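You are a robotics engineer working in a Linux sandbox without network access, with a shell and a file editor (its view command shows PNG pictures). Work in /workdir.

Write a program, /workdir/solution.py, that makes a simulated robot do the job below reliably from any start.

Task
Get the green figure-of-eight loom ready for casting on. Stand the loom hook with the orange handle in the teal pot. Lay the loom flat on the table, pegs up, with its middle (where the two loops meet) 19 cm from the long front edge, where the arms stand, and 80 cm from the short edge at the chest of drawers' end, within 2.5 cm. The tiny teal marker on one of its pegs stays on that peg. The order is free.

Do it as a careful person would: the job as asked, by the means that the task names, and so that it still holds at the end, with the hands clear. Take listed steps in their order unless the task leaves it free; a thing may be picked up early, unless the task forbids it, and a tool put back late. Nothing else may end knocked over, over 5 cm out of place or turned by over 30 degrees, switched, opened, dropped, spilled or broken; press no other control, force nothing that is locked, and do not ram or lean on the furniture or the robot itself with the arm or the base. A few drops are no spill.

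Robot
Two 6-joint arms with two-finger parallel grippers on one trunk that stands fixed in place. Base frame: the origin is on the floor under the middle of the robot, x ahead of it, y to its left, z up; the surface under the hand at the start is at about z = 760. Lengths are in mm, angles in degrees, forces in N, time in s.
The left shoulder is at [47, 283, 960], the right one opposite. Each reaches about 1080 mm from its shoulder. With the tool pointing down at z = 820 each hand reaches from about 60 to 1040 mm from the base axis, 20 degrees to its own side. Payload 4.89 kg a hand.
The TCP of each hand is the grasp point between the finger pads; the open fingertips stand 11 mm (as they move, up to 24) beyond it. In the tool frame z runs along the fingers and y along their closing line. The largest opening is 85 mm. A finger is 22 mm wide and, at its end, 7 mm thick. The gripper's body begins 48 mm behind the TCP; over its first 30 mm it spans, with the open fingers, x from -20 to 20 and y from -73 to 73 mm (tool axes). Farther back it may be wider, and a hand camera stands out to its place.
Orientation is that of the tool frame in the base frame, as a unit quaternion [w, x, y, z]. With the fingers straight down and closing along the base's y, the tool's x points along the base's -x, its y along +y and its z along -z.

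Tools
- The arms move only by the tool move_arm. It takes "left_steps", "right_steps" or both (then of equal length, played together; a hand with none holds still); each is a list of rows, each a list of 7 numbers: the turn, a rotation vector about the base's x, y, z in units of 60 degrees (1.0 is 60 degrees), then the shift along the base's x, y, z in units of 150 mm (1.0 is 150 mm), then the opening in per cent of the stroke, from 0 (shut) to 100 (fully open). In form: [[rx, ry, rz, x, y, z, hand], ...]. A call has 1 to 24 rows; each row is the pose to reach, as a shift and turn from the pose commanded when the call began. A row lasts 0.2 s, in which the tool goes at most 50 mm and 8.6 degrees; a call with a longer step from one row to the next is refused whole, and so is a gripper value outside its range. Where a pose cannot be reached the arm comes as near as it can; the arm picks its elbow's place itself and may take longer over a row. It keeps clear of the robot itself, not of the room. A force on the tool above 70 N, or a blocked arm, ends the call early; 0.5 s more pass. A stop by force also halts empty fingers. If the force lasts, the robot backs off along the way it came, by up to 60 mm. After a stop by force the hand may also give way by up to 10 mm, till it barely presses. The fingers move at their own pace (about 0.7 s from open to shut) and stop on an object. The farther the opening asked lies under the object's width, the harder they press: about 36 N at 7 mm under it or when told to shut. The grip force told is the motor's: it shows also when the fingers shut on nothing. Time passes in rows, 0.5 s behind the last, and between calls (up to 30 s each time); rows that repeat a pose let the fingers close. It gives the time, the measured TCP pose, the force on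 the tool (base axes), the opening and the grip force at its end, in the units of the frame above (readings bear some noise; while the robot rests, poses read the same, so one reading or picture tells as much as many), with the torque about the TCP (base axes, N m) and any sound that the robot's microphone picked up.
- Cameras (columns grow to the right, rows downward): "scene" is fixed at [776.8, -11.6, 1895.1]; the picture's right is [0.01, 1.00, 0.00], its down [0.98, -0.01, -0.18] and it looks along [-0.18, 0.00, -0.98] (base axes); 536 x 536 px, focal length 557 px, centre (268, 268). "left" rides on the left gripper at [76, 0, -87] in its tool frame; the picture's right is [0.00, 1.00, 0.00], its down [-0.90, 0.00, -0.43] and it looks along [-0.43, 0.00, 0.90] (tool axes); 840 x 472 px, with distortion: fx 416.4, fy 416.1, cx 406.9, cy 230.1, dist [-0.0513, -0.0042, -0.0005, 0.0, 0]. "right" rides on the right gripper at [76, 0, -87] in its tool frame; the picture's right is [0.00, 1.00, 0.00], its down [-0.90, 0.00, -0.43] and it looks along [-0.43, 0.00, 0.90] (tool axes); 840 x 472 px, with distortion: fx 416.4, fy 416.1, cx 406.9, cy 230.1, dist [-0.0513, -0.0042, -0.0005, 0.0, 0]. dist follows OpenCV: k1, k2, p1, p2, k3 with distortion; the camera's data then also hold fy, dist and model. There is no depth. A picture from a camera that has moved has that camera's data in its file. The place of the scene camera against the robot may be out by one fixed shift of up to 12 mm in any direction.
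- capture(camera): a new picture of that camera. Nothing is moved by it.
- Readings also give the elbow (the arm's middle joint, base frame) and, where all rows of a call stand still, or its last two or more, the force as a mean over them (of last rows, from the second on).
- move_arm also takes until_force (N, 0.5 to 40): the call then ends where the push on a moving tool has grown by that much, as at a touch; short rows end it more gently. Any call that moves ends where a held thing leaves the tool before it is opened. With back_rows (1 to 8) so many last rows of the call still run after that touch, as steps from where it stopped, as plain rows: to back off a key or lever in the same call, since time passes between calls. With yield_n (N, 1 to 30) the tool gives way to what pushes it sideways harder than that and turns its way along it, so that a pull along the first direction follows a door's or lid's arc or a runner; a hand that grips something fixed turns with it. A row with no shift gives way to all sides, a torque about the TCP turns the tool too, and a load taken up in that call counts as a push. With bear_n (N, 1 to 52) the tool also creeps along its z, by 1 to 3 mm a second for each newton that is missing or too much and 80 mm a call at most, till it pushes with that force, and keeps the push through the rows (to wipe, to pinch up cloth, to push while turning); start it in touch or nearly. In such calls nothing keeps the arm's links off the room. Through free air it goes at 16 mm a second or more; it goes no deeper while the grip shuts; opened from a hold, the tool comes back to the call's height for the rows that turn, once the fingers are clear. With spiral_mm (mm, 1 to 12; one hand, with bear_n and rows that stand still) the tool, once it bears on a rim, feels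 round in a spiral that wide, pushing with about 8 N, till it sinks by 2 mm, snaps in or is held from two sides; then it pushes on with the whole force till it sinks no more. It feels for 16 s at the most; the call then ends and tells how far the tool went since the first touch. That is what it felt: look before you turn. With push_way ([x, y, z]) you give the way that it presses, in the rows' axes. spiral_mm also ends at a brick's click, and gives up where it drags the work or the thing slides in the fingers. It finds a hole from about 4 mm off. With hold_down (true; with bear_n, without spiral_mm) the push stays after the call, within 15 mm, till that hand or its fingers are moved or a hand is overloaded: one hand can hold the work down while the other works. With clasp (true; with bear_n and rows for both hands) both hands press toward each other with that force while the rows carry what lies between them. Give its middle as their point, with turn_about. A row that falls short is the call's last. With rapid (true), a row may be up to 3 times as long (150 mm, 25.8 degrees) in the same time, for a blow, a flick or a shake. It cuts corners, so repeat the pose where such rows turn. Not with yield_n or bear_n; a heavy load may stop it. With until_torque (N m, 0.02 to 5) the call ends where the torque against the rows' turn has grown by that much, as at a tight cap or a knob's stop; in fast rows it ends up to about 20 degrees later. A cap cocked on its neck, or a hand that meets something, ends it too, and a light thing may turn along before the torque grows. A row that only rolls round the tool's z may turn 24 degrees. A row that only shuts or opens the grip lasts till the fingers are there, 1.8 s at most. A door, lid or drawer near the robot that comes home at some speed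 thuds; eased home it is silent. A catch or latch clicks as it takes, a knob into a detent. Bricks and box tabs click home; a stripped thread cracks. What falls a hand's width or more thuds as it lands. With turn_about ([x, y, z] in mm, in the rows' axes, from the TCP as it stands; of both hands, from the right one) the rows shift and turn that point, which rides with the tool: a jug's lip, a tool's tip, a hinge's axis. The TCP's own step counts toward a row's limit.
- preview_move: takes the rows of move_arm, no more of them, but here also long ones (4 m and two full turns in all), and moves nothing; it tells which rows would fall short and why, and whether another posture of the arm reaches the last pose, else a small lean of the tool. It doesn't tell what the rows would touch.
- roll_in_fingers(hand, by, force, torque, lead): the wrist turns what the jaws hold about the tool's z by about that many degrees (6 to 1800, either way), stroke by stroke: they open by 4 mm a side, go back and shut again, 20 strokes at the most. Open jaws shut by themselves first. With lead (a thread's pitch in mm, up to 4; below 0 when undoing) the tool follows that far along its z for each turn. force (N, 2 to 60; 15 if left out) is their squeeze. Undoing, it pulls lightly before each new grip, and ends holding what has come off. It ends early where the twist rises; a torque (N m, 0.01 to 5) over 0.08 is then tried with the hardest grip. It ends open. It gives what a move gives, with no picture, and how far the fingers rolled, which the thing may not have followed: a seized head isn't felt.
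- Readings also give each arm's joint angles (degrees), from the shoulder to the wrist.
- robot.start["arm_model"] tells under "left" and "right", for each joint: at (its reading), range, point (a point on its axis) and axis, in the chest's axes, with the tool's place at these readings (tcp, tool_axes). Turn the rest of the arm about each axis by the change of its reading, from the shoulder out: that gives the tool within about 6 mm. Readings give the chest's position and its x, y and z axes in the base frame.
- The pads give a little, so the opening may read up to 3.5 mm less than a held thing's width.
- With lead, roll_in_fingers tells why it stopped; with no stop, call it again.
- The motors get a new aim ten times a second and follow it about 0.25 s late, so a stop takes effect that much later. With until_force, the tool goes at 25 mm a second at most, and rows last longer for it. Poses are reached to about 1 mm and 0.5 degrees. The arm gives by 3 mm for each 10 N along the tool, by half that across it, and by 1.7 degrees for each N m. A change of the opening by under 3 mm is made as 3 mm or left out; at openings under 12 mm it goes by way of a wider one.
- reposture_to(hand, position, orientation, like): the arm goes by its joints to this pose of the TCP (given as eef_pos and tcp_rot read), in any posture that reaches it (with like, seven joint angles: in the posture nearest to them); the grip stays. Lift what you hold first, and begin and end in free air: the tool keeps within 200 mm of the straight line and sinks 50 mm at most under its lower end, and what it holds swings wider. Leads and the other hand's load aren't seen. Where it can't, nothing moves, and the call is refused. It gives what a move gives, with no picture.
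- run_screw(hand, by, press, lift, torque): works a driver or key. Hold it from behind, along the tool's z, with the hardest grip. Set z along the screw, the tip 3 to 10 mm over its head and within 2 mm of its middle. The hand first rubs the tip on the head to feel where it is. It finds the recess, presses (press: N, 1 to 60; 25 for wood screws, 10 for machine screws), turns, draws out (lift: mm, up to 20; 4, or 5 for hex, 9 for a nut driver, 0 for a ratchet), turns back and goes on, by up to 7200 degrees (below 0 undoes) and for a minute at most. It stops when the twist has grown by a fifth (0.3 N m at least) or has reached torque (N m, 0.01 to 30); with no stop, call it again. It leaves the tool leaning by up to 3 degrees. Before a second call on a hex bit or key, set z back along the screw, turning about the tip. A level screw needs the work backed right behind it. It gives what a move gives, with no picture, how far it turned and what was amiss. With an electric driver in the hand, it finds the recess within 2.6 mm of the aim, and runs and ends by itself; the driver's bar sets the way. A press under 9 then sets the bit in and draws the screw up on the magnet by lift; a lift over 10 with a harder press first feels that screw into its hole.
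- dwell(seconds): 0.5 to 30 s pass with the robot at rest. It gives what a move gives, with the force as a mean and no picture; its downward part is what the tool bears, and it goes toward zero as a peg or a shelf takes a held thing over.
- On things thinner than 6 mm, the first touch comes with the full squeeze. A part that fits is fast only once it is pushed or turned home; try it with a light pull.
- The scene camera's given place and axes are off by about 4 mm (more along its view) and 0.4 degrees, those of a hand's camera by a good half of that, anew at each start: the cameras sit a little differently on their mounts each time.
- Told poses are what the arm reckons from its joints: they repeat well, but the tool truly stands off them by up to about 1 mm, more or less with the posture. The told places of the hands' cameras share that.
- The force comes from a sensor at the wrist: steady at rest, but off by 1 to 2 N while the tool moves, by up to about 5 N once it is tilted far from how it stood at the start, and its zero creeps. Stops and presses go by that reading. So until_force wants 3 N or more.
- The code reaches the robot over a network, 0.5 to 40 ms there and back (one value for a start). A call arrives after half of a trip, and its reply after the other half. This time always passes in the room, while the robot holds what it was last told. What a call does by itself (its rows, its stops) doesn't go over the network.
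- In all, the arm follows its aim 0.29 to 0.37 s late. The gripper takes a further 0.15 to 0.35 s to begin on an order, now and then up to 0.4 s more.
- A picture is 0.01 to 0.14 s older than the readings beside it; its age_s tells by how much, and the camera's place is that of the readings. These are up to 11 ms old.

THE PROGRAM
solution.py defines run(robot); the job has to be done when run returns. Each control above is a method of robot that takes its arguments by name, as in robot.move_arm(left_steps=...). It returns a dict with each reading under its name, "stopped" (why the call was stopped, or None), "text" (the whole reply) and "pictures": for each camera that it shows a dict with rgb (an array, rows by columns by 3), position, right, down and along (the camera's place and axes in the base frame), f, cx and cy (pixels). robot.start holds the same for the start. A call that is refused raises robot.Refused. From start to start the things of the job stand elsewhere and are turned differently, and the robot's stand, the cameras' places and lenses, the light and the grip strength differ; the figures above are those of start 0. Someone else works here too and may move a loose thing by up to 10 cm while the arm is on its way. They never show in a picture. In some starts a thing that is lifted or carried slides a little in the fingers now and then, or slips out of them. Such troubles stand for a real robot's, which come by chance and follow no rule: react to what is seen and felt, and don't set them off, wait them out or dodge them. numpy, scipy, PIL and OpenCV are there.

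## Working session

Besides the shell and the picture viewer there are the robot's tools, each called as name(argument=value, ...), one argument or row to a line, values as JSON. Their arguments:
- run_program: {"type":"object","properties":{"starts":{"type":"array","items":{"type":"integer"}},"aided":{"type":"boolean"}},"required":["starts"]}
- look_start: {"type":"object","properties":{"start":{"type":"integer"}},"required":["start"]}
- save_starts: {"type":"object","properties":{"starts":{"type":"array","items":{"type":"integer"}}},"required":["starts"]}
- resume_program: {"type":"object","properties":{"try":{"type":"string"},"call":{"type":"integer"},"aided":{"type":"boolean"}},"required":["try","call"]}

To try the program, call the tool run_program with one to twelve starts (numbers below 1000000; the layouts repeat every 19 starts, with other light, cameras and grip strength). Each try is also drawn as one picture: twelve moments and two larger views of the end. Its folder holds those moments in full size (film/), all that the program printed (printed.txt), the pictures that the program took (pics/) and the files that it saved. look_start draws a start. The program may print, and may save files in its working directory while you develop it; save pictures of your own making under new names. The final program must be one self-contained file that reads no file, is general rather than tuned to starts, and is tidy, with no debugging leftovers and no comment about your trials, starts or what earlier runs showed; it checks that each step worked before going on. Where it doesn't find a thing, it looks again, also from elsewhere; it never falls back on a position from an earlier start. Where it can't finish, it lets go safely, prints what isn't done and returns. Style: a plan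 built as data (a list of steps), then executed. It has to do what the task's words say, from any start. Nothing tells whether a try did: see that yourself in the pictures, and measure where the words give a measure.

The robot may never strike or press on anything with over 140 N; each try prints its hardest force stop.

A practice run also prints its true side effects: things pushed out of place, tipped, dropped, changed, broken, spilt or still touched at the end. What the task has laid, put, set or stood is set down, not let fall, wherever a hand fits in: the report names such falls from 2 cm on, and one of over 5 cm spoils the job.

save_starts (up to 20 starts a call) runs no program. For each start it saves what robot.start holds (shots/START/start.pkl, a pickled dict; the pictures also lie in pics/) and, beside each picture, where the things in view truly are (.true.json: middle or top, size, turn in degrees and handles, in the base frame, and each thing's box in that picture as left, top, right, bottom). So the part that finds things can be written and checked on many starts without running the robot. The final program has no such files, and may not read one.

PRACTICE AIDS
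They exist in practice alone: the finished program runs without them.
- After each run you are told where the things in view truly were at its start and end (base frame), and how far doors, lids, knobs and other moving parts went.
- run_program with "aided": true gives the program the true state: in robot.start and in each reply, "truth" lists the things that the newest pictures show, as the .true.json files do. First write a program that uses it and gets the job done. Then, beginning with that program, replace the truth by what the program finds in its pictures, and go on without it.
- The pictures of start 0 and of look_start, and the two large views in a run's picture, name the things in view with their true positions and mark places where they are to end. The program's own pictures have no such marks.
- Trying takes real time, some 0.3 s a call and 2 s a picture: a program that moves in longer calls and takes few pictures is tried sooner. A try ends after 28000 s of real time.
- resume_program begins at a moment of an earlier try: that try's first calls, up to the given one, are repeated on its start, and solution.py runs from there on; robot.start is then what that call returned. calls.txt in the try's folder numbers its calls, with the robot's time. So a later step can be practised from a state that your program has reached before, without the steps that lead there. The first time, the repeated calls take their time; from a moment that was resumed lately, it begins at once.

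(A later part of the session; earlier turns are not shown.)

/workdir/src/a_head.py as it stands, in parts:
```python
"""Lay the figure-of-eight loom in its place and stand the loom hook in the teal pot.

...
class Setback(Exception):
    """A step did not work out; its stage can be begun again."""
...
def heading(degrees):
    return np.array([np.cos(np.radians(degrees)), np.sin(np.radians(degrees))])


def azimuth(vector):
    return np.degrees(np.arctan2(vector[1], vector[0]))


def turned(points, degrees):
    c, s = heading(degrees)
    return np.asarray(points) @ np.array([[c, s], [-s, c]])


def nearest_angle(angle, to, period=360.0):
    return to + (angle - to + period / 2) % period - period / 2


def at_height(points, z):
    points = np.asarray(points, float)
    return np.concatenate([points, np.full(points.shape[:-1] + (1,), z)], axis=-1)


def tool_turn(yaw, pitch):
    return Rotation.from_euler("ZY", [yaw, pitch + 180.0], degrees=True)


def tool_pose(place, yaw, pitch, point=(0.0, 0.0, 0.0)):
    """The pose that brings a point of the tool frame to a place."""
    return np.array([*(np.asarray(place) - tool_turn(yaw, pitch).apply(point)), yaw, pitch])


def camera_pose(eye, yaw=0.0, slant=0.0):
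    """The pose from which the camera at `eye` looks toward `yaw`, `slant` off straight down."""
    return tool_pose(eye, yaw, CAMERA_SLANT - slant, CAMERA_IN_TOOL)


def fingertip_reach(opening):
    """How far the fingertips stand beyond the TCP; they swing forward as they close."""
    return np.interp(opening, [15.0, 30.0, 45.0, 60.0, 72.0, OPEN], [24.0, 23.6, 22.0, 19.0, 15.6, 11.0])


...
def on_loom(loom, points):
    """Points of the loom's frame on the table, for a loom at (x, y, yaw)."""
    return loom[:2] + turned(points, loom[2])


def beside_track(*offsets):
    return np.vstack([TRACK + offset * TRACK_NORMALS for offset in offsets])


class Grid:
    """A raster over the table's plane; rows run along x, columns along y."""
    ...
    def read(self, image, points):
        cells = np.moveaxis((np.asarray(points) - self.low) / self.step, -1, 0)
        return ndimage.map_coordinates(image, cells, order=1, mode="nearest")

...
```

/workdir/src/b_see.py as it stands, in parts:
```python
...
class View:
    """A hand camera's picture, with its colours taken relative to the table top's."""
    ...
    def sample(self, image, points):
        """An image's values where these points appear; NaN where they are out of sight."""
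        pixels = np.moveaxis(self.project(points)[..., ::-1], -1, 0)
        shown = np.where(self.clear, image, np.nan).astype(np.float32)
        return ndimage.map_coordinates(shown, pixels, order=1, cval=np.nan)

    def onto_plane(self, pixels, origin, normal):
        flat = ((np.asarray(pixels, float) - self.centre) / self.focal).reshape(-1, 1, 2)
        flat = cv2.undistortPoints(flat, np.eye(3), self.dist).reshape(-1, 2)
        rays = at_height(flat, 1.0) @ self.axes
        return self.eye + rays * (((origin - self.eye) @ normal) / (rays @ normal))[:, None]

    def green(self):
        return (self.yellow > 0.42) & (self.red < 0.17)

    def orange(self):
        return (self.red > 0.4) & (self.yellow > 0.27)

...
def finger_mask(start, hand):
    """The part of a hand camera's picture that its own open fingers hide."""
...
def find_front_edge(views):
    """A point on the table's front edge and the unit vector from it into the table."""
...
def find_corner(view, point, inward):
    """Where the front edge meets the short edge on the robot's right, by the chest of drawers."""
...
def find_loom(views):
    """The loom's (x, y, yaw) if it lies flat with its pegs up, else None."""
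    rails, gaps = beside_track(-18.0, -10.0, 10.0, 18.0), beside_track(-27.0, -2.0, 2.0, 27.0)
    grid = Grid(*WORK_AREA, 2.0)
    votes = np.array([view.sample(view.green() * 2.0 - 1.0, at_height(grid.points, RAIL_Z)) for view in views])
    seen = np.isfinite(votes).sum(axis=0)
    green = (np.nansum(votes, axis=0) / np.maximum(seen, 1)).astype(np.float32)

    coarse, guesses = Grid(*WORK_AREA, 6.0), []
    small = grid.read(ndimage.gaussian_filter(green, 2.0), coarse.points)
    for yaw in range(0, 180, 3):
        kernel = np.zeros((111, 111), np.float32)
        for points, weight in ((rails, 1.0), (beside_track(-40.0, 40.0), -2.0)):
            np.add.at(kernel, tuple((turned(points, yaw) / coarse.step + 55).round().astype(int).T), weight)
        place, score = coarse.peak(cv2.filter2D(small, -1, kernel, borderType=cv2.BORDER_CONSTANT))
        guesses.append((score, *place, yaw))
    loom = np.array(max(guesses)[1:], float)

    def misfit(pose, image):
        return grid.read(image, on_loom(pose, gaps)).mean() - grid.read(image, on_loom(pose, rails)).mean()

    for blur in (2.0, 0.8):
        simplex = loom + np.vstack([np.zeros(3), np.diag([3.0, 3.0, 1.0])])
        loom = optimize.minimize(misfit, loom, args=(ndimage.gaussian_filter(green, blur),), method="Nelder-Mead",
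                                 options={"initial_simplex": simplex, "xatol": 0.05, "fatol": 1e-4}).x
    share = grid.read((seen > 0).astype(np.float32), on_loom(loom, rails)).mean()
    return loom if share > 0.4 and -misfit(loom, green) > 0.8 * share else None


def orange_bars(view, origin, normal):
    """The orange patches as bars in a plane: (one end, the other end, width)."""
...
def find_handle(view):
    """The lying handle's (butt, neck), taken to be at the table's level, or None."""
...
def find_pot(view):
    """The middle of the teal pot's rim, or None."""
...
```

```bash
cd /workdir; sed -i 's/return loom if share > 0.4 and -misfit(loom, green) > 0.8 \* share else None/return loom if share > 0.3 and -misfit(loom, green) > 1.05 * share else None/' src/b_see.py
cat >> src/b_see.py <<'EOF'
def clearance_map(views, grid, loom):
    """The distance from each cell to the nearest thing on the table other than the loom."""
    things = np.zeros(grid.points.shape[:2], bool)
    for view in views:
        usual = cv2.medianBlur((view.light * 40).astype(np.uint8), 21) / 40.0
        odd = (abs(view.light - usual) > 0.2) | (np.hypot(view.red, view.yellow) > 0.2)
        odd |= view.light < np.median(view.light) - 1.2
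        odd &= ~ndimage.binary_dilation(view.green(), iterations=5)
        things |= view.sample(odd, at_height(grid.points, TABLE_Z)) > 0.5
    own = np.zeros(things.shape, np.uint8)
    track = ((on_loom(loom, TRACK) - grid.low) / grid.step)[:, ::-1].round().astype(np.int32)
    cv2.polylines(own, [track], False, 1, int((TRACK_WIDTH + 18.0) / grid.step))
    labels, _ = ndimage.label(things & (own == 0))
    things = (labels > 0) & (np.bincount(labels.ravel())[labels] > 8)
    return ndimage.distance_transform_edt(~things) * grid.step


EOF
cat > src/c_move.py <<'EOF'
# ---------------------------------------------------------------- moving

class Arms:
    """Both arms, moved through poses instead of relative rows."""

    TRAVEL_Z = 970.0

    def __init__(self, robot):
        self.robot, self.state = robot, robot.start
        self.masks = {hand: finger_mask(robot.start, hand) for hand in HANDS}
        self.opening = dict.fromkeys(HANDS, OPEN)
        self.winding = dict.fromkeys(HANDS, 0.0)

    def base(self, hand):
        return np.array(self.robot.start["arm_model"][hand]["point"][0][:2])

    def width(self, hand):
        return self.state[hand + "_width"]

    def turn(self, hand):
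        return Rotation.from_quat(np.roll(self.state[hand + "_tcp_rot"], -1))

    def pose(self, hand):
        _, closing, fingers = self.turn(hand).as_matrix().T
        yaw = nearest_angle(azimuth(closing) - 90.0, self.winding[hand])
        pitch = np.degrees(np.arctan2(-fingers[:2] @ heading(yaw), -fingers[2]))
        return np.array([*self.state[hand + "_eef_pos"], yaw, pitch])

    def wrist_yaw(self, hand, yaw, place):
        """The same yaw, counted so that it lies within the wrist's range at this place."""
        return nearest_angle(yaw, azimuth(place[:2] - self.base(hand)))

    def look(self, hand):
        return View(self.robot.capture(camera=hand)["pictures"][hand], self.masks[hand])

    def rows(self, hand, poses):
        here, back = self.pose(hand)[:3], self.turn(hand).inv()
        return [[*((tool_turn(*pose[3:]) * back).as_rotvec(degrees=True) / 60.0), *((pose[:3] - here) / 150.0),
                 100.0 * self.opening[hand] / OPEN] for pose in poses]

    def between(self, paths, pace, swing):
        """The poses of both hands, row by row, along their waypoints."""
        ways = np.array([[self.pose(hand), *path] for hand, path in paths.items()])
        poses = []
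        for start, end in zip(np.moveaxis(ways[:, :-1], 1, 0), np.moveaxis(ways[:, 1:], 1, 0)):
            leg = end - start
            count = max(np.linalg.norm(leg[:, :3], axis=1).max() / pace, np.linalg.norm(leg[:, 3:], axis=1).max() / swing)
            poses.extend(np.linspace(start, end, max(int(np.ceil(count)), 1) + 1)[1:])
        return np.array(poses)

    def follow(self, paths, pace=42.0, swing=7.5, touch=None):
        """Move through the waypoints. With `touch` (N), stop at a contact and tell whether there was one."""
        poses = self.between(paths, pace, swing)
        guard = {} if touch is None else {"until_force": touch}
        for first in range(0, len(poses), 22):
            part = dict(zip(paths, np.moveaxis(poses[first:first + 22], 1, 0)))
            self.state = self.robot.move_arm(**{hand + "_steps": self.rows(hand, part[hand]) for hand in part}, **guard)
            self.winding.update({hand: part[hand][len(part[hand]) // 2, 3] for hand in part})
            stopped = self.state["stopped"]
            if stopped and touch is not None and "leaves" not in stopped and "left the" not in stopped:
                return True
            if stopped:
                raise Setback(f"a move was stopped: {stopped}")
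            if any(np.linalg.norm(self.pose(hand)[:3] - part[hand][-1, :3]) > 12.0 for hand in part):
                raise Setback("an arm fell short of its pose")
        return False

    def reaches(self, paths):
        poses = self.between(paths, 400.0, 60.0)
        steps = {hand + "_steps": self.rows(hand, poses[:, i]) for i, hand in enumerate(paths)}
        return "every row is in reach" in self.robot.preview_move(**steps)["text"]

    def overhead(self, goals):
        """Waypoints to the goals that cross the table above everything on it."""
        def raised(pose):
            return np.r_[pose[:2], max(pose[2], self.TRAVEL_Z), pose[3:]]
        return {hand: [raised(self.pose(hand)), raised(goal), goal] for hand, goal in goals.items()}

    def travel(self, **goals):
        self.follow(self.overhead(goals))

    def shift(self, hands, by, **options):
        return self.follow({hand: [self.pose(hand) + np.r_[by, 0.0, 0.0]] for hand in hands}, **options)

    def grip(self, hands, opening):
        self.opening.update(dict.fromkeys(hands, opening))
        row = [0.0] * 6 + [100.0 * opening / OPEN]
        self.state = self.robot.move_arm(**{hand + "_steps": [row, row] for hand in hands})


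def other(hand):
    return HANDS[1 - HANDS.index(hand)]


def parking(hand):
    return np.array([430.0, 660.0 if hand == "left" else -660.0, 1170.0, 0.0, 0.0])


class Job:
    """The arms and what has been found out so far."""

    def __init__(self, robot):
        self.arms = Arms(robot)
        self.inward = self.goal = None
        self.loom = self.loom_place = self.station = None
        self.pot = self.handle = self.hold = None
        self.attempt = 0

    def search(self, what, find, lookouts):
        """Look from one (hand, pose) after another until `find` sees the thing."""
        for hand, pose in lookouts:
            goals = {hand: pose}
            if np.linalg.norm(self.arms.pose(other(hand))[:2] - pose[:2]) < 380.0:
                goals[other(hand)] = parking(other(hand))
            if self.arms.reaches(self.arms.overhead(goals)):
                self.arms.travel(**goals)
                found = find(self.arms.look(hand))
                if found is not None:
                    return found
        raise Setback(f"{what} was not seen")

    def lookouts(self, last_seen, height):
        """Poses that look at a place from near by, then poses that cover the table."""
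        if last_seen is not None:
            hand = "left" if last_seen[1] > -20.0 else "right"
            for back, side in ((0.25, 0.0), (0.55, 40.0), (0.1, -50.0)):
                eye = np.r_[last_seen[:2] + [-back * height, side], TABLE_Z + height]
                yield hand, camera_pose(eye, 0.0, np.degrees(np.arctan(back)) + 5.0)
        for x, y in ((600.0, 150.0), (480.0, -350.0), (420.0, 150.0), (650.0, -200.0), (600.0, 420.0)):
            yield "left" if y > 0 else "right", camera_pose([x, y, 1220.0], 0.0, 20.0 if x > 500 else 5.0)


EOF
cat > src/d_steps.py <<'EOF'
# ---------------------------------------------------------------- the table

def measure_table(job):
    """Find the front edge and the short edge, and from them the place for the loom's middle."""
    arms = job.arms
    x, y = [(470.0, -480.0), (380.0, -620.0), (560.0, -400.0), (440.0, -780.0)][job.attempt % 4]
    arms.travel(left=camera_pose([x, 230.0, 1260.0]), right=camera_pose([x, y, 1260.0]))
    views = [arms.look(hand) for hand in HANDS]
    edge = find_front_edge(views)
    corner = None if edge is None else find_corner(views[1], *edge)
    if corner is None:
        raise Setback("the table's corner was not seen")
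    job.inward = edge[1]
    job.goal = corner + FROM_FRONT_EDGE * job.inward + FROM_SHORT_EDGE * turned(job.inward, 90.0)
    job.loom, job.pot = find_loom(views), find_pot(views[1])


def table_measured(job):
    return job.goal is not None


# ---------------------------------------------------------------- the loom

LOOM_OPENING = 68.0
LOOM_LIFT = 16.0
GRIP_STATIONS = ((150, -72), (115, -72), (185, -66), (150, 73), (115, 71))


def loom_in_place(job):
    def find(view):
        job.handle = find_handle(view) or job.handle
        return find_loom([view])
    job.loom = job.search("the loom", find, job.lookouts(job.loom, 410.0))
    aim = job.goal if job.loom_place is None else job.loom_place[:2]
    return np.linalg.norm(job.loom[:2] - job.goal) < 15.0 and np.linalg.norm(job.loom[:2] - aim) < 8.0


def loom_grips(loom, station, z):
    """Both hands' poses astride the track, at a station and at its opposite."""
    index = np.argmin(np.linalg.norm(TRACK - station, axis=1))
    places = sorted((on_loom(loom, side * TRACK[index]) for side in (1, -1)), key=lambda place: -place[1])
    yaw = nearest_angle(azimuth(TRACK_NORMALS[index]) + loom[2] + 90.0, -80.0, 180.0)
    return {hand: np.array([*place, z, yaw, 0.0]) for hand, place in zip(HANDS, places)}


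def finger_places(grips):
    spots = np.array(list(itertools.product((-10.0, 0.0, 10.0), (-42.0, -36.0, 36.0, 42.0))))
    return np.vstack([pose[:2] + turned(spots, pose[3]) for pose in grips.values()])


def choose_place(job):
    """Turn the loom's place about its middle so that it has room on all sides."""
    arms, along = job.arms, turned(job.inward, 90.0)
    arms.travel(**{hand: camera_pose(at_height(job.goal + reach * along, 1160.0), 0.0, 10.0)
                   for hand, reach in zip(HANDS, (220.0, -260.0))})
    views = [arms.look(hand) for hand in HANDS]
    pots = [pot for pot in map(find_pot, views) if pot is not None]
    job.pot = pots[-1] if pots else job.pot
    grid = Grid(job.goal - 380.0, job.goal + 380.0, 1.0)
    room = clearance_map(views, grid, job.loom)
    room = np.minimum(room, (grid.points - job.goal) @ job.inward + FROM_FRONT_EDGE + 10.0)
    body, parallel = beside_track(-22.0, 0.0, 22.0), nearest_angle(azimuth(along), job.loom[2], 180.0)

    def merit(place):
        clear = grid.read(room, on_loom(place, body)).min()
        if job.pot is not None:
            swept = np.vstack([on_loom(pose, body) for pose in np.linspace(job.loom, place, 8)[1:]])
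            gap = np.linalg.norm(swept - job.pot, axis=1).min() - POT_OUTER
            clear = min(clear, gap if gap > 6.0 else 10.0 * gap - 54.0)
        return min(clear, 20.0) - 0.05 * abs(place[2] - parallel) - 1.2 * np.linalg.norm(place[:2] - job.goal)

    nudges = [np.zeros(2), *(8.0 * heading(angle) for angle in range(0, 360, 45))]
    job.loom_place = max((np.r_[job.goal + nudge, parallel + turn] for nudge in nudges for turn in range(-44, 45, 2)),
                         key=merit)
    if merit(job.loom_place) < -30.0:
        raise Setback("the pot stands in the loom's place")


def hover_over_loom(job):
    """Bring both hands over the track, and follow the loom if it lies elsewhere by then."""
    arms, views = job.arms, []
    for _ in range(4):
        grid = Grid(job.loom[:2] - 320.0, job.loom[:2] + 320.0, 1.0)
        room = clearance_map(views, grid, job.loom) if views else np.full(grid.points.shape[:2], np.inf)

        def free(station):
            return not views or grid.read(room, finger_places(loom_grips(job.loom, station, 0.0))).min() > 2.0

        def in_reach(station):
            return arms.reaches(arms.overhead(loom_grips(job.loom, station, TABLE_Z + 25.0)))

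        if views and settled and free(job.station):
            return
        stations = np.roll(GRIP_STATIONS, -(job.attempt // 2), axis=0)
        job.station = next((station for station in stations if free(station) and in_reach(station)), None)
        if job.station is None:
            raise Setback("no free grip on the loom is in reach")
        arms.travel(**loom_grips(job.loom, job.station, TABLE_Z + 125.0))
        views = [arms.look(hand) for hand in HANDS]
        loom = find_loom(views)
        if loom is None:
            raise Setback("the loom was not seen under the hands")
        loom[2] = nearest_angle(loom[2], job.loom[2], 180.0)
        settled = np.linalg.norm(loom[:2] - job.loom[:2]) < 12.0 and abs(loom[2] - job.loom[2]) < 4.0
        job.loom = loom
    raise Setback("the loom did not stay in one place")


def confirm_loom_held(arms):
    if any(abs(arms.width(hand) - TRACK_WIDTH) > 7.0 for hand in HANDS):
        raise Setback("the loom is not in both hands")


def grip_loom(job):
    arms = job.arms
    grips = loom_grips(job.loom, job.station, TABLE_Z + 1.5 + fingertip_reach(TRACK_WIDTH))
    arms.opening = dict.fromkeys(HANDS, LOOM_OPENING)
    arms.follow({hand: [pose + [0, 0, 70, 0, 0], pose + [0, 0, 42, 0, 0]] for hand, pose in grips.items()}, pace=20.0)
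    if arms.follow({hand: [pose] for hand, pose in grips.items()}, pace=3.0, touch=6.0):
        raise Setback("a finger came down on something beside the loom")
    arms.grip(HANDS, 0.0)
    confirm_loom_held(arms)


def carry_loom(job):
    """Carry the loom level and low. It rises as it starts off, so that it leaves what leans on it."""
    arms = job.arms
    start = {hand: arms.pose(hand) for hand in HANDS}
    way = job.loom_place - job.loom
    length = max(np.linalg.norm(way[:2]) + 3.0 * abs(way[2]), 1.0)
    path = {hand: [] for hand in HANDS}
    for done in np.linspace(0.0, 1.0, int(length / 12.0) + 3):
        lift = np.clip(done * length * 0.4, 2.5, LOOM_LIFT)
        for hand, pose in start.items():
            place = job.loom[:2] + done * way[:2] + turned(pose[:2] - job.loom[:2], done * way[2])
            path[hand].append(np.array([*place, pose[2] + lift, pose[3] + done * way[2], pose[4]]))
    arms.follow(path, pace=15.0)
    confirm_loom_held(arms)
    job.loom = job.loom_place


def set_loom_down(job):
    arms = job.arms
    height = min(arms.pose(hand)[2] for hand in HANDS) - TABLE_Z - fingertip_reach(TRACK_WIDTH)
    arms.shift(HANDS, -max(height - 0.5, 0.0) * UP, pace=1.2, touch=4.0)
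    arms.grip(HANDS, LOOM_OPENING - 6.0)
    arms.shift(HANDS, 70.0 * UP, pace=15.0)
    arms.grip(HANDS, OPEN)


# ---------------------------------------------------------------- the hook

Hold = namedtuple("Hold", "hand butt tilt picked_at yaw_at_pot")
Hold.__doc__ = "The handle's butt in the tool frame, and the hand's pitch at which the hook is level."

GRIP_FROM_BUTT = 89.0
UPRIGHT = 70.0
HOOK_OPENING = 38.0
RELEASE_OPENING = 26.0
BUTT_OFF_AXIS = 14.0
HOVER_Z = RIM_Z + 30.0


def hook_in_pot(job):
    def find(view):
        pot = find_pot(view)
        return None if pot is None else (pot, view)
    job.pot, view = job.search("the pot", find, job.lookouts(job.pot, 380.0))
    pixels = np.argwhere(view.orange() & view.clear)[:, ::-1]
    if len(pixels) == 0:
        return False
    radii = np.linalg.norm(view.onto_plane(pixels, RIM_Z * UP, UP)[:, :2] - job.pot, axis=1)
    inside, outside = (radii < POT_OUTER).sum(), ((radii > POT_OUTER + 12.0) & (radii < POT_OUTER + 40.0)).sum()
    return inside > 100 and (job.hold is not None or outside < 0.3 * inside)


def hook_pose(hold, butt, yaw, rise):
    """The hand's pose that has the butt at a place and the hook rising from it toward `yaw`."""
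    return tool_pose(butt, yaw, hold.tilt - rise, hold.butt)


def pot_pose(hold, pot, z):
    butt = np.r_[pot - BUTT_OFF_AXIS * heading(hold.yaw_at_pot), z]
    return hook_pose(hold, butt, hold.yaw_at_pot, UPRIGHT)


def hook_grip(arms, hand, handle, pitch, yaw_at_pot):
    """The hold with the fingertips' lower corner just under the handle, near its neck."""
    butt, neck = handle
    along = (neck - butt) / np.linalg.norm(neck - butt)
    yaw = arms.wrist_yaw(hand, azimuth(along), neck)
    corner = [-FINGER_HALF_WIDTH, 0.0, fingertip_reach(0.0)]
    pose = tool_pose((butt + neck) / 2 + (GRIP_FROM_BUTT - HANDLE_LENGTH / 2) * along - 4.7 * UP, yaw, pitch, corner)
    butt_in_tool = tool_turn(yaw, pitch).inv().apply((butt + neck - HANDLE_LENGTH * along) / 2 - pose[:3])
    return Hold(hand, butt_in_tool, pitch + np.degrees(np.arcsin(along[2])), pose, yaw_at_pot)


def choose_hook_grip(job):
    """Lean the fingers toward the butt, as far as is in reach, so that they can follow it into the pot."""
    arms = job.arms
    hands = sorted(HANDS, key=lambda hand: np.linalg.norm(job.handle[1][:2] - arms.base(hand)))
    for pitch, hand, swing in itertools.product((25.0, 18.0, 10.0, 0.0), hands, (20.0, -30.0, 70.0, -70.0)):
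        outward = azimuth(job.pot - arms.base(hand))
        hold = hook_grip(arms, hand, job.handle, pitch, outward + (-swing if hand == "left" else swing))
        path = arms.overhead({hand: hold.picked_at})[hand]
        if arms.reaches({hand: [*path, path[1], pot_pose(hold, job.pot, HOVER_Z), pot_pose(hold, job.pot, POT_FLOOR_Z)]}):
            return hold
    raise Setback("the hook is out of reach")


def triangulate(eyes, points):
    """The point nearest to the lines of sight from the eyes through the points."""
    rays = [(point - eye) / np.linalg.norm(point - eye) for eye, point in zip(eyes, points)]
    across = [np.eye(3) - np.outer(ray, ray) for ray in rays]
    return np.linalg.solve(sum(across), sum(matrix @ eye for matrix, eye in zip(across, eyes)))


def find_hook(job):
    last_seen = None if job.handle is None else sum(job.handle) / 2
    job.handle = job.search("the hook", find_handle, job.lookouts(last_seen, 330.0))


def hover_over_hook(job):
    """Look at the hook from two places close by, which also tells whether it lies on something."""
    arms = job.arms
    arms.travel(**{other("left" if sum(job.handle)[1] > -200.0 else "right"): parking(other("left" if sum(job.handle)[1] > -200.0 else "right"))})
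    for _ in range(4):
        hold = choose_hook_grip(job)
        arms.travel(**{other(hold.hand): parking(other(hold.hand))})
        middle, yaw = sum(job.handle) / 2, hold.picked_at[3]
        eye = np.r_[middle[:2] - 48.0 * heading(yaw), middle[2] + 205.0]
        aside = turned(heading(yaw), 90.0)
        aside *= 80.0 * np.sign((arms.base(hold.hand) - middle[:2]) @ aside)
        eyes, sights = [], []
        for offset in (aside, np.zeros(2)):
            arms.travel(**{hold.hand: camera_pose(eye + np.r_[offset, 0.0], yaw, CAMERA_SLANT - min(hold.tilt, 10.0))})
            view = arms.look(hold.hand)
            eyes.append(view.eye)
            sights.append(find_handle(view))
        if sights[1] is None:
            raise Setback("the hook was not seen under the hand")
        moved = np.linalg.norm(np.subtract(sights[1], job.handle)[:, :2], axis=1).max()
        job.handle = sights[1]
        if sights[0] is None:
            continue
        ends = np.array([triangulate(eyes, points) for points in zip(*sights)])
        if abs(np.linalg.norm(ends[1] - ends[0]) - HANDLE_LENGTH) > 8.0 or ends[:, 2].min() < HANDLE_Z - 8.0:
            continue
        if ends[:, 2].mean() > HANDLE_Z + 4.0:
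            job.handle = tuple(ends)
        if moved < 25.0:
            job.hold = hook_grip(arms, hold.hand, job.handle, hold.picked_at[4], hold.yaw_at_pot)
            return
    raise Setback("the hook's place could not be made out")


def confirm_hook_held(job):
    if not 6.0 < job.arms.width(job.hold.hand) < 19.0:
        raise Setback("the hook is not in the hand")


def grip_hook(job):
    arms, hand, pose = job.arms, job.hold.hand, job.hold.picked_at
    arms.opening[hand] = HOOK_OPENING
    arms.follow({hand: [pose + [0, 0, 55, 0, 0], pose + [0, 0, 40, 0, 0]]}, pace=20.0)
    touched = arms.follow({hand: [pose + [0, 0, 4, 0, 0]]}, pace=4.0, touch=5.0)
    if touched or arms.follow({hand: [pose - [0, 0, 5, 0, 0]]}, pace=0.8, touch=4.0):
        if arms.pose(hand)[2] > pose[2] + 3.5:
            raise Setback("a finger came down on something beside the hook")
        arms.shift([hand], 1.8 * UP)
    arms.grip([hand], 0.0)
    confirm_hook_held(job)
    arms.shift([hand], 22.0 * UP, pace=6.0)
    confirm_hook_held(job)


def low_route(job, start):
    """Places for the butt on its way round the loom to near the pot, or None if there is no such way."""
    loom = on_loom(job.loom, TRACK)
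    best, shortest = None, np.inf
    for via in Grid(np.minimum(start, job.pot) - 60.0, np.maximum(start, job.pot) + 60.0, 25.0).points.reshape(-1, 2):
        to_pot = np.linalg.norm(via - job.pot)
        line = np.linspace(start, via, 30)
        length = np.linalg.norm(via - start) + 1.2 * to_pot
        if to_pot > 190.0 and length < shortest and (via - job.goal) @ job.inward > -FROM_FRONT_EDGE + 120.0:
            if np.linalg.norm(line[:, None] - loom, axis=-1).min() > 65.0 and np.linalg.norm(line - job.pot, axis=1).min() > 185.0:
                best, shortest = via, length
    return best


def carry_hook(job):
    """Carry the hook low past the loom, then raise it upright over the pot."""
    arms, hold = job.arms, job.hold
    here = arms.pose(hold.hand)
    start = (here[:3] + arms.turn(hold.hand).apply(hold.butt))[:2]
    via = low_route(job, start)
    path = []
    if via is not None:
        low = [hook_pose(hold, np.r_[place, TABLE_Z + 30.0], here[3], 22.0) for place in (start + 0.2 * (via - start), via)]
        if arms.reaches({hold.hand: low}):
            path, start = low, via
    if not path:
        path = [here + [0, 0, HOVER_Z + 20.0 - here[2], 0, 0]]
    above = pot_pose(hold, job.pot, HOVER_Z)
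    beside = above + np.r_[80.0 * heading(azimuth(start - job.pot)), 0.0, 0.0, 0.0]
    arms.follow({hold.hand: [*path, beside, above]}, pace=22.0, swing=5.0)
    confirm_hook_held(job)


def sight_held_hook(job, view):
    """The hold as this picture from the side shows it, or None."""
    arms, hold = job.arms, job.hold
    pose, turn = arms.pose(hold.hand), arms.turn(hold.hand)
    pinch = pose[:3] + turn.apply([0.0, 0.0, 18.0])
    for a, b, width in orange_bars(view, pose[:3], turn.apply([0.0, 1.0, 0.0])):
        top, butt = sorted((a, b), key=lambda end: np.linalg.norm(end - pinch))
        if np.linalg.norm(top - pinch) < 40.0 and 45.0 < np.linalg.norm(top - butt) < 115.0 and width < 32.0:
            rise = np.degrees(np.arctan2((top - butt)[2], (top - butt)[:2] @ heading(pose[3])))
            return hold._replace(butt=turn.inv().apply(butt - pose[:3]), tilt=pose[4] + rise)
    return None


def aim_at_pot(job):
    """Let the free hand watch from the side, and line the butt up with the pot's mouth."""
    arms, hand = job.arms, job.hold.hand
    watcher = other(hand)
    for side in (-65.0, 65.0, -100.0, 100.0, -45.0, 45.0):
        eye = np.r_[job.pot + 250.0 * heading(job.hold.yaw_at_pot + side), RIM_Z + 270.0]
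        pose = camera_pose(eye, arms.wrist_yaw(watcher, job.hold.yaw_at_pot + side + 180.0, eye), 47.0)
        if not arms.reaches(arms.overhead({watcher: pose})):
            continue
        arms.travel(**{watcher: pose})
        for _ in range(4):
            view = arms.look(watcher)
            pot, hold = find_pot(view), sight_held_hook(job, view)
            if pot is None or hold is None:
                break
            job.pot, job.hold = pot, hold
            above = pot_pose(hold, pot, HOVER_Z)
            error = abs(above - arms.pose(hand))
            arms.follow({hand: [above]}, pace=15.0, swing=4.0)
            confirm_hook_held(job)
            if error[:3].max() < 8.0 and error[4] < 6.0:
                return
        arms.travel(**{watcher: parking(watcher)})
    raise Setback("the hook could not be lined up with the pot")


def lower_hook(job):
    """Lower the butt onto the pot's floor, or as near to it as the fingers fit into the mouth."""
    arms, hold = job.arms, job.hold
    pose = pot_pose(hold, job.pot, POT_FLOOR_Z)
    arms.follow({hold.hand: [pose + [0, 0, 100, 0, 0]]}, pace=10.0)
    touched = arms.follow({hold.hand: [pose + [0, 0, 8, 0, 0]]}, pace=5.0, touch=4.0)
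    touched = touched or arms.follow({hold.hand: [pose - [0, 0, 8, 0, 0]]}, pace=0.8, touch=3.0)
    confirm_hook_held(job)
    if arms.pose(hold.hand)[2] > pose[2] + 18.0:
        arms.shift([hold.hand], 30.0 * UP, pace=10.0)
        raise Setback("the hook met something above the pot's floor")


def release_hook(job):
    arms, hand = job.arms, job.hold.hand
    arms.grip([hand], RELEASE_OPENING)
    arms.shift([hand], arms.turn(hand).apply([0.0, 0.0, -70.0]) + 10.0 * UP, pace=8.0)
    arms.opening[hand] = OPEN
    arms.follow({hand: [arms.pose(hand) + [0, 0, 90, 0, 0]]})
    arms.travel(**{hand: parking(hand)})


EOF
cat > src/e_plan.py <<'EOF'
# ---------------------------------------------------------------- the plan

def let_go(job):
    """Put down whatever is held, open the hands and lift them clear."""
    arms = job.arms
    shut = [hand for hand in HANDS if arms.opening[hand] == 0.0]
    if len(shut) == 2:
        set_loom_down(job)
    elif shut and arms.width(shut[0]) > 5.0 and np.linalg.norm(arms.pose(shut[0]) - job.hold.picked_at) > 10.0:
        arms.travel(**{other(shut[0]): parking(other(shut[0]))})
        arms.travel(**{shut[0]: job.hold.picked_at + [0, 0, 30, 0, 0]})
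        arms.follow({shut[0]: [job.hold.picked_at]}, pace=1.5, touch=3.0)
    for hand in HANDS:
        if arms.opening[hand] < OPEN:
            arms.grip([hand], max(arms.opening[hand], arms.width(hand) + 12.0, RELEASE_OPENING))
            arms.travel(**{hand: arms.overhead({hand: arms.pose(hand)})[hand][0]})
            arms.grip([hand], OPEN)


Stage = namedtuple("Stage", "aim holds steps")

PLAN = [
    Stage("measure the table", table_measured, [measure_table]),
    Stage("lay the loom in its place", loom_in_place,
          [choose_place, hover_over_loom, grip_loom, carry_loom, set_loom_down]),
    Stage("stand the hook in the pot", hook_in_pot,
          [find_hook, hover_over_hook, grip_hook, carry_hook, aim_at_pot, lower_hook, release_hook]),
]
ATTEMPTS = 6


def carry_out(job, stage):
    """Go through a stage's steps until its check holds."""
    for job.attempt in range(ATTEMPTS + 1):
        try:
            if stage.holds(job):
                return True
            for step in stage.steps if job.attempt < ATTEMPTS else []:
                step(job)
        except (Setback, job.arms.robot.Refused) as trouble:
            print(f"{stage.aim}: {trouble}")
            let_go(job)
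    return False


def run(robot):
    job = Job(robot)
    undone = [stage.aim for stage in PLAN if not carry_out(job, stage)]
    job.arms.travel(**{hand: parking(hand) for hand in HANDS})
    print("Not done: " + "; ".join(undone) if undone else "Done.")
EOF
cat > src/z_dev.py <<'EOF'


# ================= development logging =================
np.set_printoptions(precision=1, suppress=True, linewidth=200)
_LOG = open("log.txt", "w")
def log(*a): print(*a, file=_LOG, flush=True)
def _wrap(f):
    def g(job):
        log("==", f.__name__, "t", job.arms.state["time_s"])
        try:
            r = f(job)
        except Exception as e:
            log("   !!", repr(e)); raise
        log("   ->", r, "goal", job.goal, "loom", job.loom, "place", job.loom_place, "pot", job.pot, "handle", None if job.handle is None else np.ravel(job.handle), "hold", job.hold and (job.hold.hand, job.hold.butt, round(job.hold.tilt, 1), job.hold.picked_at, round(job.hold.yaw_at_pot)))
        return r
    return g
PLAN = [s._replace(holds=_wrap(s.holds), steps=[_wrap(f) for f in s.steps]) for s in PLAN]
class _Spy:
    def __init__(self, robot): self.r, self.start, self.Refused, self.n = robot, robot.start, robot.Refused, 0
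    def capture(self, **k):
        self.n += 1; log(f"   #{self.n} capture", k); return self.r.capture(**k)
    def preview_move(self, **k):
        self.n += 1; r = self.r.preview_move(**k)
        if "every row is in reach" not in r["text"]: log(f"   #{self.n} preview", list(k), r["text"][:260].replace("\n", " | "))
        return r
    def move_arm(self, **k):
        self.n += 1; r = self.r.move_arm(**k)
        s = " ".join(f"{h[0]}{np.array(r[h + '_eef_pos'])} w{r[h + '_width']} F{np.array(r[h + '_force'])}" for h in HANDS if h + "_steps" in k)
        extra = [l for l in r["text"].split("\n") if not l.startswith(("left_", "right_", "time_s", "chest")) and "joints allow" not in l]
        log(f"   #{self.n} t{r['time_s']}", s, k.get("until_force", ""), r["stopped"] or "", extra or "")
        return r
_run = run
def run(robot): _run(_Spy(robot))
EOF
cat > build.sh <<'EOF'
#!/bin/sh
cd /workdir; cat src/[a-e]_*.py > solution.py; [ "$1" = final ] || cat src/z_dev.py >> solution.py; python3 -m py_compile solution.py
EOF
chmod +x build.sh; ./build.sh
```

```text
(no output)
```

run_program(
  starts=[0],
)

```text
start 0: the program ran to its end; ended at 269 s after 263 calls; force stops 0; side effects: none; picture: runs/005_start0/film.png
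truly, at the start (base frame, mm): loom hook middle [880.0, 186.0, 766.0], turned -90.0 degrees; hook pot middle [541.0, -293.0, 808.0], turned -75.0 degrees; serpentine knitting loom middle [792.0, 150.0, 777.0], turned -90.0 degrees; craft table front top [490.0, 150.0, 760.0], turned -90.0 degrees; ring stitch marker middle [645.0, -185.0, 761.0], turned -90.0 degrees; coil stitch marker middle [655.0, -133.0, 761.0], turned -90.0 degrees; oval stitch marker middle [654.0, -133.0, 761.0], turned -93.0 degrees; ring stitch marker middle [690.0, -172.0, 761.0], turned -60.0 degrees; ring stitch marker middle [735.0, -178.0, 761.0], turned -30.0 degrees; knitted swatch middle [744.0, -313.0, 765.0], its own corners [[640.0, -218.0, 765.0], [642.0, -405.0, 765.0], [840.0, -403.0, 765.0], [837.0, -216.0, 765.0]], 100% lying open
truly, at the end (base frame, mm): loom hook middle [870.0, 186.0, 765.0], turned -99.0 degrees; hook pot middle [541.0, -293.0, 808.0], turned -75.0 degrees; serpentine knitting loom middle [551.0, 145.0, 777.0], turned -108.0 degrees; craft table front top [490.0, 150.0, 760.0], turned -90.0 degrees
truly, parts that move: yarn scale tare button slides from 0 (shut) to 2 (open) mm: -0 at the start, -0 to -0 on the way, -0 at the end; spot key slides from 0 (shut) to 1 (open) mm: -0 at the start, -0 to -0 on the way, -0 at the end; lamp key slides from 0 (shut) to 1 (open) mm: -0 at the start, -0 to -0 on the way, -0 at the end; reset key slides from 0 (shut) to 1 (open) mm: -0 at the start, -0 to -0 on the way, -0 at the end; count key slides from 0 (shut) to 1 (open) mm: -0 at the start, -0 to -0 on the way, -0 at the end
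stand the hook in the pot: the hook's place could not be made out
stand the hook in the pot: the hook's place could not be made out
stand the hook in the pot: the hook's place could not be made out
stand the hook in the pot: the hook's place could not be made out
stand the hook in the pot: the hook's place could not be made out
stand the hook in the pot: the hook's place could not be made out
Not done: stand the hook in the pot
```

```bash
cd /workdir; head -64 runs/005_start0/log.txt | cut -c1-330
```

```text
== table_measured t 0.0
   -> False goal None loom None place None pot None handle None hold None
== measure_table t 0.0
   #1 t2.5 l[ 501.2  229.8 1149. ] w85.0 F[0.  1.6 0.2] r[ 500.3 -480.5 1149.1] w85.0 F[0.  0.6 0.1]   
   #2 capture {'camera': 'left'}
   #3 capture {'camera': 'right'}
   -> None goal [550.5 145.4] loom [793.5 148.6 107. ] place None pot None handle None hold None
== table_measured t 2.5
   -> True goal [550.5 145.4] loom [793.5 148.6 107. ] place None pot None handle None hold None
== loom_in_place t 2.5
   #5 t6.0 l[ 757.   147.9 1074. ] w85.0 F[-0.2  1.   0.8]   
   #6 capture {'camera': 'left'}
   -> False goal [550.5 145.4] loom [792.6 150.  107. ] place None pot None handle [880.5 256.9 765.5 879.9 161.6 765.5] hold None
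== choose_place t 6.0
   #7 t9.5 l[ 601.6  366.5 1057.2] w85.0 F[ 0.6 -0.1  0.3] r[ 598.  -113.7 1056.1] w85.0 F[0.2 0.1 0.1]   
   #8 capture {'camera': 'left'}
   #9 capture {'camera': 'right'}
   -> None goal [550.5 145.4] loom [792.6 150.  107. ] place [550.5 145.4  89.6] pot [ 537.  -298.5] handle [880.5 256.9 765.5 879.9 161.6 765.5] hold None
== hover_over_loom t 9.5
   #11 t13.8 l[818.2 311.  884.4] w85.0 F[ 0.2 -0.3  0.3] r[766.4 -12.5 885.2] w85.0 F[-0.3  0.1  0.4]   
   #12 capture {'camera': 'left'}
   #13 capture {'camera': 'right'}
   -> None goal [550.5 145.4] loom [790.5 148.7 106.8] place [550.5 145.4  89.6] pot [ 537.  -298.5] handle [880.5 256.9 765.5 879.9 161.6 765.5] hold None
== grip_loom t 13.8
   #14 t15.9 l[817.7 311.3 825.6] w68.2 F[0.2 0.5 0.1] r[764.3 -13.4 825.3] w68.2 F[0.4 0.1 0.4]   
   #15 t19.5 l[817.6 310.9 783.4] w68.2 F[-0.4  0.4  0. ] r[763.4 -13.3 783.2] w68.2 F[-0.1 -0.3  0.4] 6.0  
   #16 t21.8 l[817.5 310.9 783.5] w44.1 F[0.5 0.7 1.2] r[763.5 -13.2 783.7] w44.4 F[-1. -1.  0.]   
   -> None goal [550.5 145.4] loom [790.5 148.7 106.8] place [550.5 145.4  89.6] pot [ 537.  -298.5] handle [880.5 256.9 765.5 879.9 161.6 765.5] hold None
== carry_loom t 21.8
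   #17 t26.8 l[662.1 297.1 799.3] w44.1 F[-0.8  0.8 -1. ] r[531.4  -4.6 799.6] w44.4 F[ 0.9 -0.9 -1.3]   
   #18 t28.4 l[624.5 291.9 800. ] w44.1 F[ 0.   1.5 -1.4] r[476.5  -1.5 799.4] w44.4 F[ 0.1 -2.1 -1. ]   
   -> None goal [550.5 145.4] loom [550.5 145.4  89.6] place [550.5 145.4  89.6] pot [ 537.  -298.5] handle [880.5 256.9 765.5 879.9 161.6 765.5] hold None
== set_loom_down t 28.4
   #19 t32.3 l[624.7 292.2 783.7] w44.1 F[-0.3  0.3  0.4] r[476.9  -1.5 783.8] w44.4 F[-0.6 -0.1 -0.8] 4.0 stopped in row 14 (left hand): the force on the tool changed by as much as was asked; the commanded pose now lies on the row's line, as far along as the tool got ["stopped in row 14 (left hand): the force on the tool change
   #20 t33.8 l[624.7 292.2 783.7] w62.3 F[0.  0.7 0.4] r[476.9  -1.4 783.7] w61.9 F[ 0.  -0.3  0.1]   
   #21 t35.4 l[624.1 292.1 853.3] w62.3 F[-0.6 -0.3 -0.3] r[476.7  -1.6 853.5] w61.9 F[ 0.  -0.3  0.2]   
   #22 t37.0 l[624.  292.  853.4] w85.0 F[-0.6 -0.3  0. ] r[476.4  -1.7 853.8] w84.7 F[-0.2 -0.2 -0.2]   
   -> None goal [550.5 145.4] loom [550.5 145.4  89.6] place [550.5 145.4  89.6] pot [ 537.  -298.5] handle [880.5 256.9 765.5 879.9 161.6 765.5] hold None
== loom_in_place t 37.0
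   #24 t41.9 l[ 514.   145.5 1075.3] w85.0 F[-0.6  0.4  0.5] r[ 430.3 -660.  1170.1] w84.7 F[ 0.5 -0.4  0. ]   
   #25 capture {'camera': 'left'}
   -> True goal [550.5 145.4] loom [551.3 144.6  89.2] place [550.5 145.4  89.6] pot [ 537.  -298.5] handle [884.6 254.1 765.5 867.7 160.5 765.5] hold None
== hook_in_pot t 41.9
   #27 t45.4 r[ 507.4 -297.7 1044.5] w84.7 F[-0.2 -0.2  0.6]   
   #28 capture {'camera': 'right'}
   -> False goal [550.5 145.4] loom [551.3 144.6  89.2] place [550.5 145.4  89.6] pot [ 538.5 -297. ] handle [884.6 254.1 765.5 867.7 160.5 765.5] hold None
== find_hook t 45.4
   #30 t48.6 l[859.7 207.4 995.1] w85.0 F[ 0.   0.5 -0.8]   
   #31 capture {'camera': 'left'}
   -> None goal [550.5 145.4] loom [551.3 144.6  89.2] place [550.5 145.4  89.6] pot [ 538.5 -297. ] handle [880.5 255.9 765.5 864.2 161.  765.5] hold None
== hover_over_hook t 48.6
   #32 t51.7 r[ 429.8 -660.2 1170.1] w84.7 F[0.3 0.1 0.1]   
   #33 preview ['left_steps'] left hand would fall short: row 2, 3 (row 2: joint 3 at its end (1 is at the shoulder); short by 11.0 mm and 23.0 degrees; another posture of the arm reaches the last pose)
   #34 preview ['left_steps'] left hand would fall short: row 2, 3 (row 2: joint 3 at its end (1 is at the shoulder); short by 11.0 mm and 23.0 degrees; another posture of the arm reaches the last pose)
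   #35 preview ['left_steps'] left hand would fall short: row 2, 3 (row 2: joint 3 at its end (1 is at the shoulder); short by 11.0 mm and 23.0 degrees; another posture of the arm reaches the last pose)
   #36 preview ['left_steps'] left hand would fall short: row 2, 3 (row 2: joint 3 at its end (1 is at the shoulder); short by 11.0 mm and 23.0 degrees; another posture of the arm reaches the last pose)
   #37 preview ['right_steps'] right hand would fall short: row 4, 5, 6, 7 (row 4: joint 3 at its end (1 is at the shoulder); short by 47.0 mm and 5.0 degrees; another posture of the arm reaches the last pose)
   #38 preview ['right_steps'] right hand would fall short: row 4, 5, 6, 7 (row 4: joint 3 at its end (1 is at the shoulder); short by 47.0 mm and 5.0 degrees; another posture of the arm reaches the last pose)
   #39 preview ['right_steps'] right hand would fall short: row 4, 5, 6, 7 (row 4: joint 3 at its end (1 is at the shoulder); short by 47.0 mm and 5.0 degrees; another posture of the arm reaches the last pose)
   #40 preview ['right_steps'] right hand would fall short: row 4, 5, 6 (row 4: joint 3 at its end (1 is at the shoulder); short by 47.0 mm and 5.0 degrees; another posture of the arm reaches the last pose)
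   #42 t53.3 r[ 429.8 -660.3 1170.1] w84.7 F[ 0.1 -0.1  0. ]   
   #43 t57.5 l[791.3 210.5 871.6] w85.0 F[-0.1  0.3  0.5]   
   #44 capture {'camera': 'left'}
   #45 t59.8 l[870.7 196.7 871.9] w85.0 F[-0.2  0.6  0.2]   
```

```bash
cd /workdir; cat > mont.py <<'EOF'
import sys
from PIL import Image
# usage: mont.py cols scale files...
c=int(sys.argv[1]); s=float(sys.argv[2]); ims=[Image.open(f).convert('RGB') for f in sys.argv[3:]]
ims=[i.resize((int(i.width*s),int(i.height*s))) for i in ims]
w=max(i.width for i in ims); h=max(i.height for i in ims)
W=Image.new('RGB',(w*c,h*((len(ims)+c-1)//c)))
for k,i in enumerate(ims): W.paste(i,(k%c*w,k//c*h))
W.save('/workdir/pics/a.png')
EOF
P=runs/005_start0/pics; ls $P | grep png | head -20 | tr '\n' ' '; python3 mont.py 2 0.75 $(ls $P/*.png | sed -n '9,10p;13,15p;5p')
```

```text
000_left.png 000_right.png 000_scene.png 002_left.png 003_right.png 007_left.png 009_left.png 010_right.png 014_left.png 015_right.png 031_left.png 034_right.png 038_left.png 052_left.png 054_left.png 059_left.png 061_left.png 066_left.png 068_left.png 073_left.png 
```

View /workdir/pics/a.png

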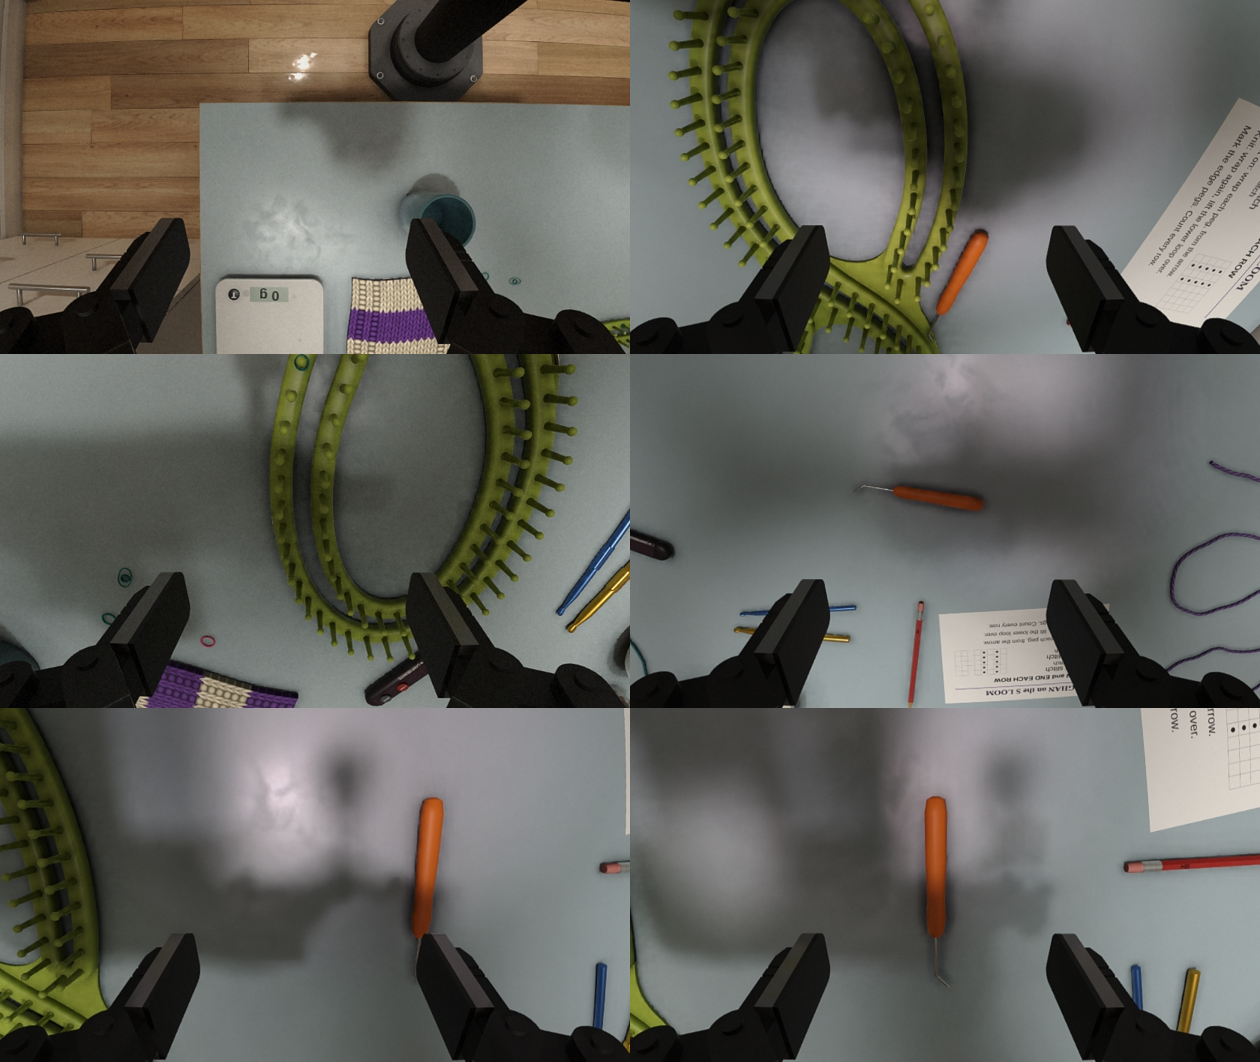

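```bash
cd /workdir; python3 - <<'EOF'
s=open('src/d_steps.py').read()
a=s.index('def choose_hook_grip'); b=s.index('def triangulate')
s=s[:a]+'''def hook_lookout(handle, picked_at):
    """A pose over the hook, turned as for the grip, that has all of it in view between the fingers."""
    yaw, pitch = picked_at[3:]
    eye = sum(handle) / 2 + np.r_[-48.0 * heading(yaw), 205.0]
    return camera_pose(eye, yaw, CAMERA_SLANT - min(pitch, 8.0))


def choose_hook_grip(job):
    """Lean the fingers toward the butt, as far as is in reach, so that they can follow it into the pot."""
    arms = job.arms
    hands = sorted(HANDS, key=lambda hand: np.linalg.norm(job.handle[1][:2] - arms.base(hand)))
    for pitch, hand in itertools.product((26.0, 18.0, 10.0, 0.0), hands):
        hold = hook_grip(arms, hand, job.handle, pitch)
        path = [*arms.overhead({hand: hook_lookout(job.handle, hold.picked_at)})[hand],
                hold.picked_at + [0, 0, 50, 0, 0], hold.picked_at]
        if not arms.reaches({hand: path}):
            continue
        for swing in np.array([-20.0, 30.0, -70.0, 70.0]) * (1.0 if hand == "left" else -1.0):
            hold = hold._replace(yaw_at_pot=azimuth(job.pot - arms.base(hand)) + swing)
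            if arms.reaches({hand: [*path, pot_pose(hold, job.pot, HOVER_Z), pot_pose(hold, job.pot, POT_FLOOR_Z)]}):
                return hold
    raise Setback("the hook is out of reach")


'''+s[b:]
s=s.replace('def hook_grip(arms, hand, handle, pitch, yaw_at_pot):','def hook_grip(arms, hand, handle, pitch, yaw_at_pot=None):')
a=s.index('def hover_over_hook'); b=s.index('def confirm_hook_held')
s=s[:a]+'''def hover_over_hook(job):
    """Look at the hook from two places close by, which also tells whether it lies on something."""
    arms = job.arms
    arms.travel(**{hand: parking(hand) for hand in HANDS if np.linalg.norm(arms.pose(hand)[:2] - job.handle[1][:2]) > 250.0})
    for _ in range(4):
        hold = choose_hook_grip(job)
        hand, pose = hold.hand, hook_lookout(job.handle, hold.picked_at)
        aside = heading(pose[3] + 90.0)
        aside *= 65.0 * np.sign((arms.base(hand) - pose[:2]) @ aside)
        arms.travel(**{other(hand): parking(other(hand)), hand: pose + np.r_[aside, 0.0, 0.0, 0.0]})
        first = arms.look(hand)
        arms.follow({hand: [pose]})
        second = arms.look(hand)
        sights, expected = [find_handle(first), find_handle(second)], job.handle
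        if sights[1] is None:
            raise Setback("the hook was not seen under the hand")
        job.handle = sights[1]
        if sights[0] is None or np.linalg.norm(np.subtract(job.handle, expected)[:, :2], axis=1).max() > 25.0:
            continue
        if np.subtract(*sights[0]) @ np.subtract(*sights[1]) < 0.0:
            sights[0] = sights[0][::-1]
        ends = np.array([triangulate([first.eye, second.eye], points) for points in zip(*sights)])
        if abs(np.linalg.norm(ends[1] - ends[0]) - HANDLE_LENGTH) < 8.0 and ends[:, 2].min() > HANDLE_Z - 10.0:
            job.handle = tuple(ends) if ends[:, 2].mean() > HANDLE_Z + 4.0 else job.handle
            job.hold = hook_grip(arms, hand, job.handle, hold.picked_at[4], hold.yaw_at_pot)
            return
    raise Setback("the hook's place could not be made out")


'''+s[b:]
s=s.replace("lift = np.clip(done * length * 0.4, 2.5, LOOM_LIFT)","lift = np.clip((done * length - 12.0) * 0.5, 0.8, LOOM_LIFT)")
s=s.replace("path = [here + [0, 0, HOVER_Z + 20.0 - here[2], 0, 0]]","path = [hook_pose(hold, np.r_[start, HOVER_Z - 30.0], here[3], hold.tilt)]")
open('src/d_steps.py','w').write(s)
s=open('src/z_dev.py').read()
s=s.replace('r["stopped"] or "", extra or "")','(r["stopped"] or "")[:130], [e[:200] for e in extra if e != r["stopped"]] or "")')
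s=s.replace('''_run = run''','''_tri = triangulate
def triangulate(*a):
    r = _tri(*a); log("   tri", r); return r
_sc = shaft_contrast
def shaft_contrast(*a):
    r = _sc(*a); log("   shaft", a[1], round(float(r), 3)); return r
_sh = sight_held_hook
def sight_held_hook(*a):
    r = _sh(*a); log("   held", r and (r.butt, round(r.tilt, 1)), "pot", find_pot(a[1])); return r
_run = run''')
open('src/z_dev.py','w').write(s)
EOF
./build.sh
```

```text
(no output)
```

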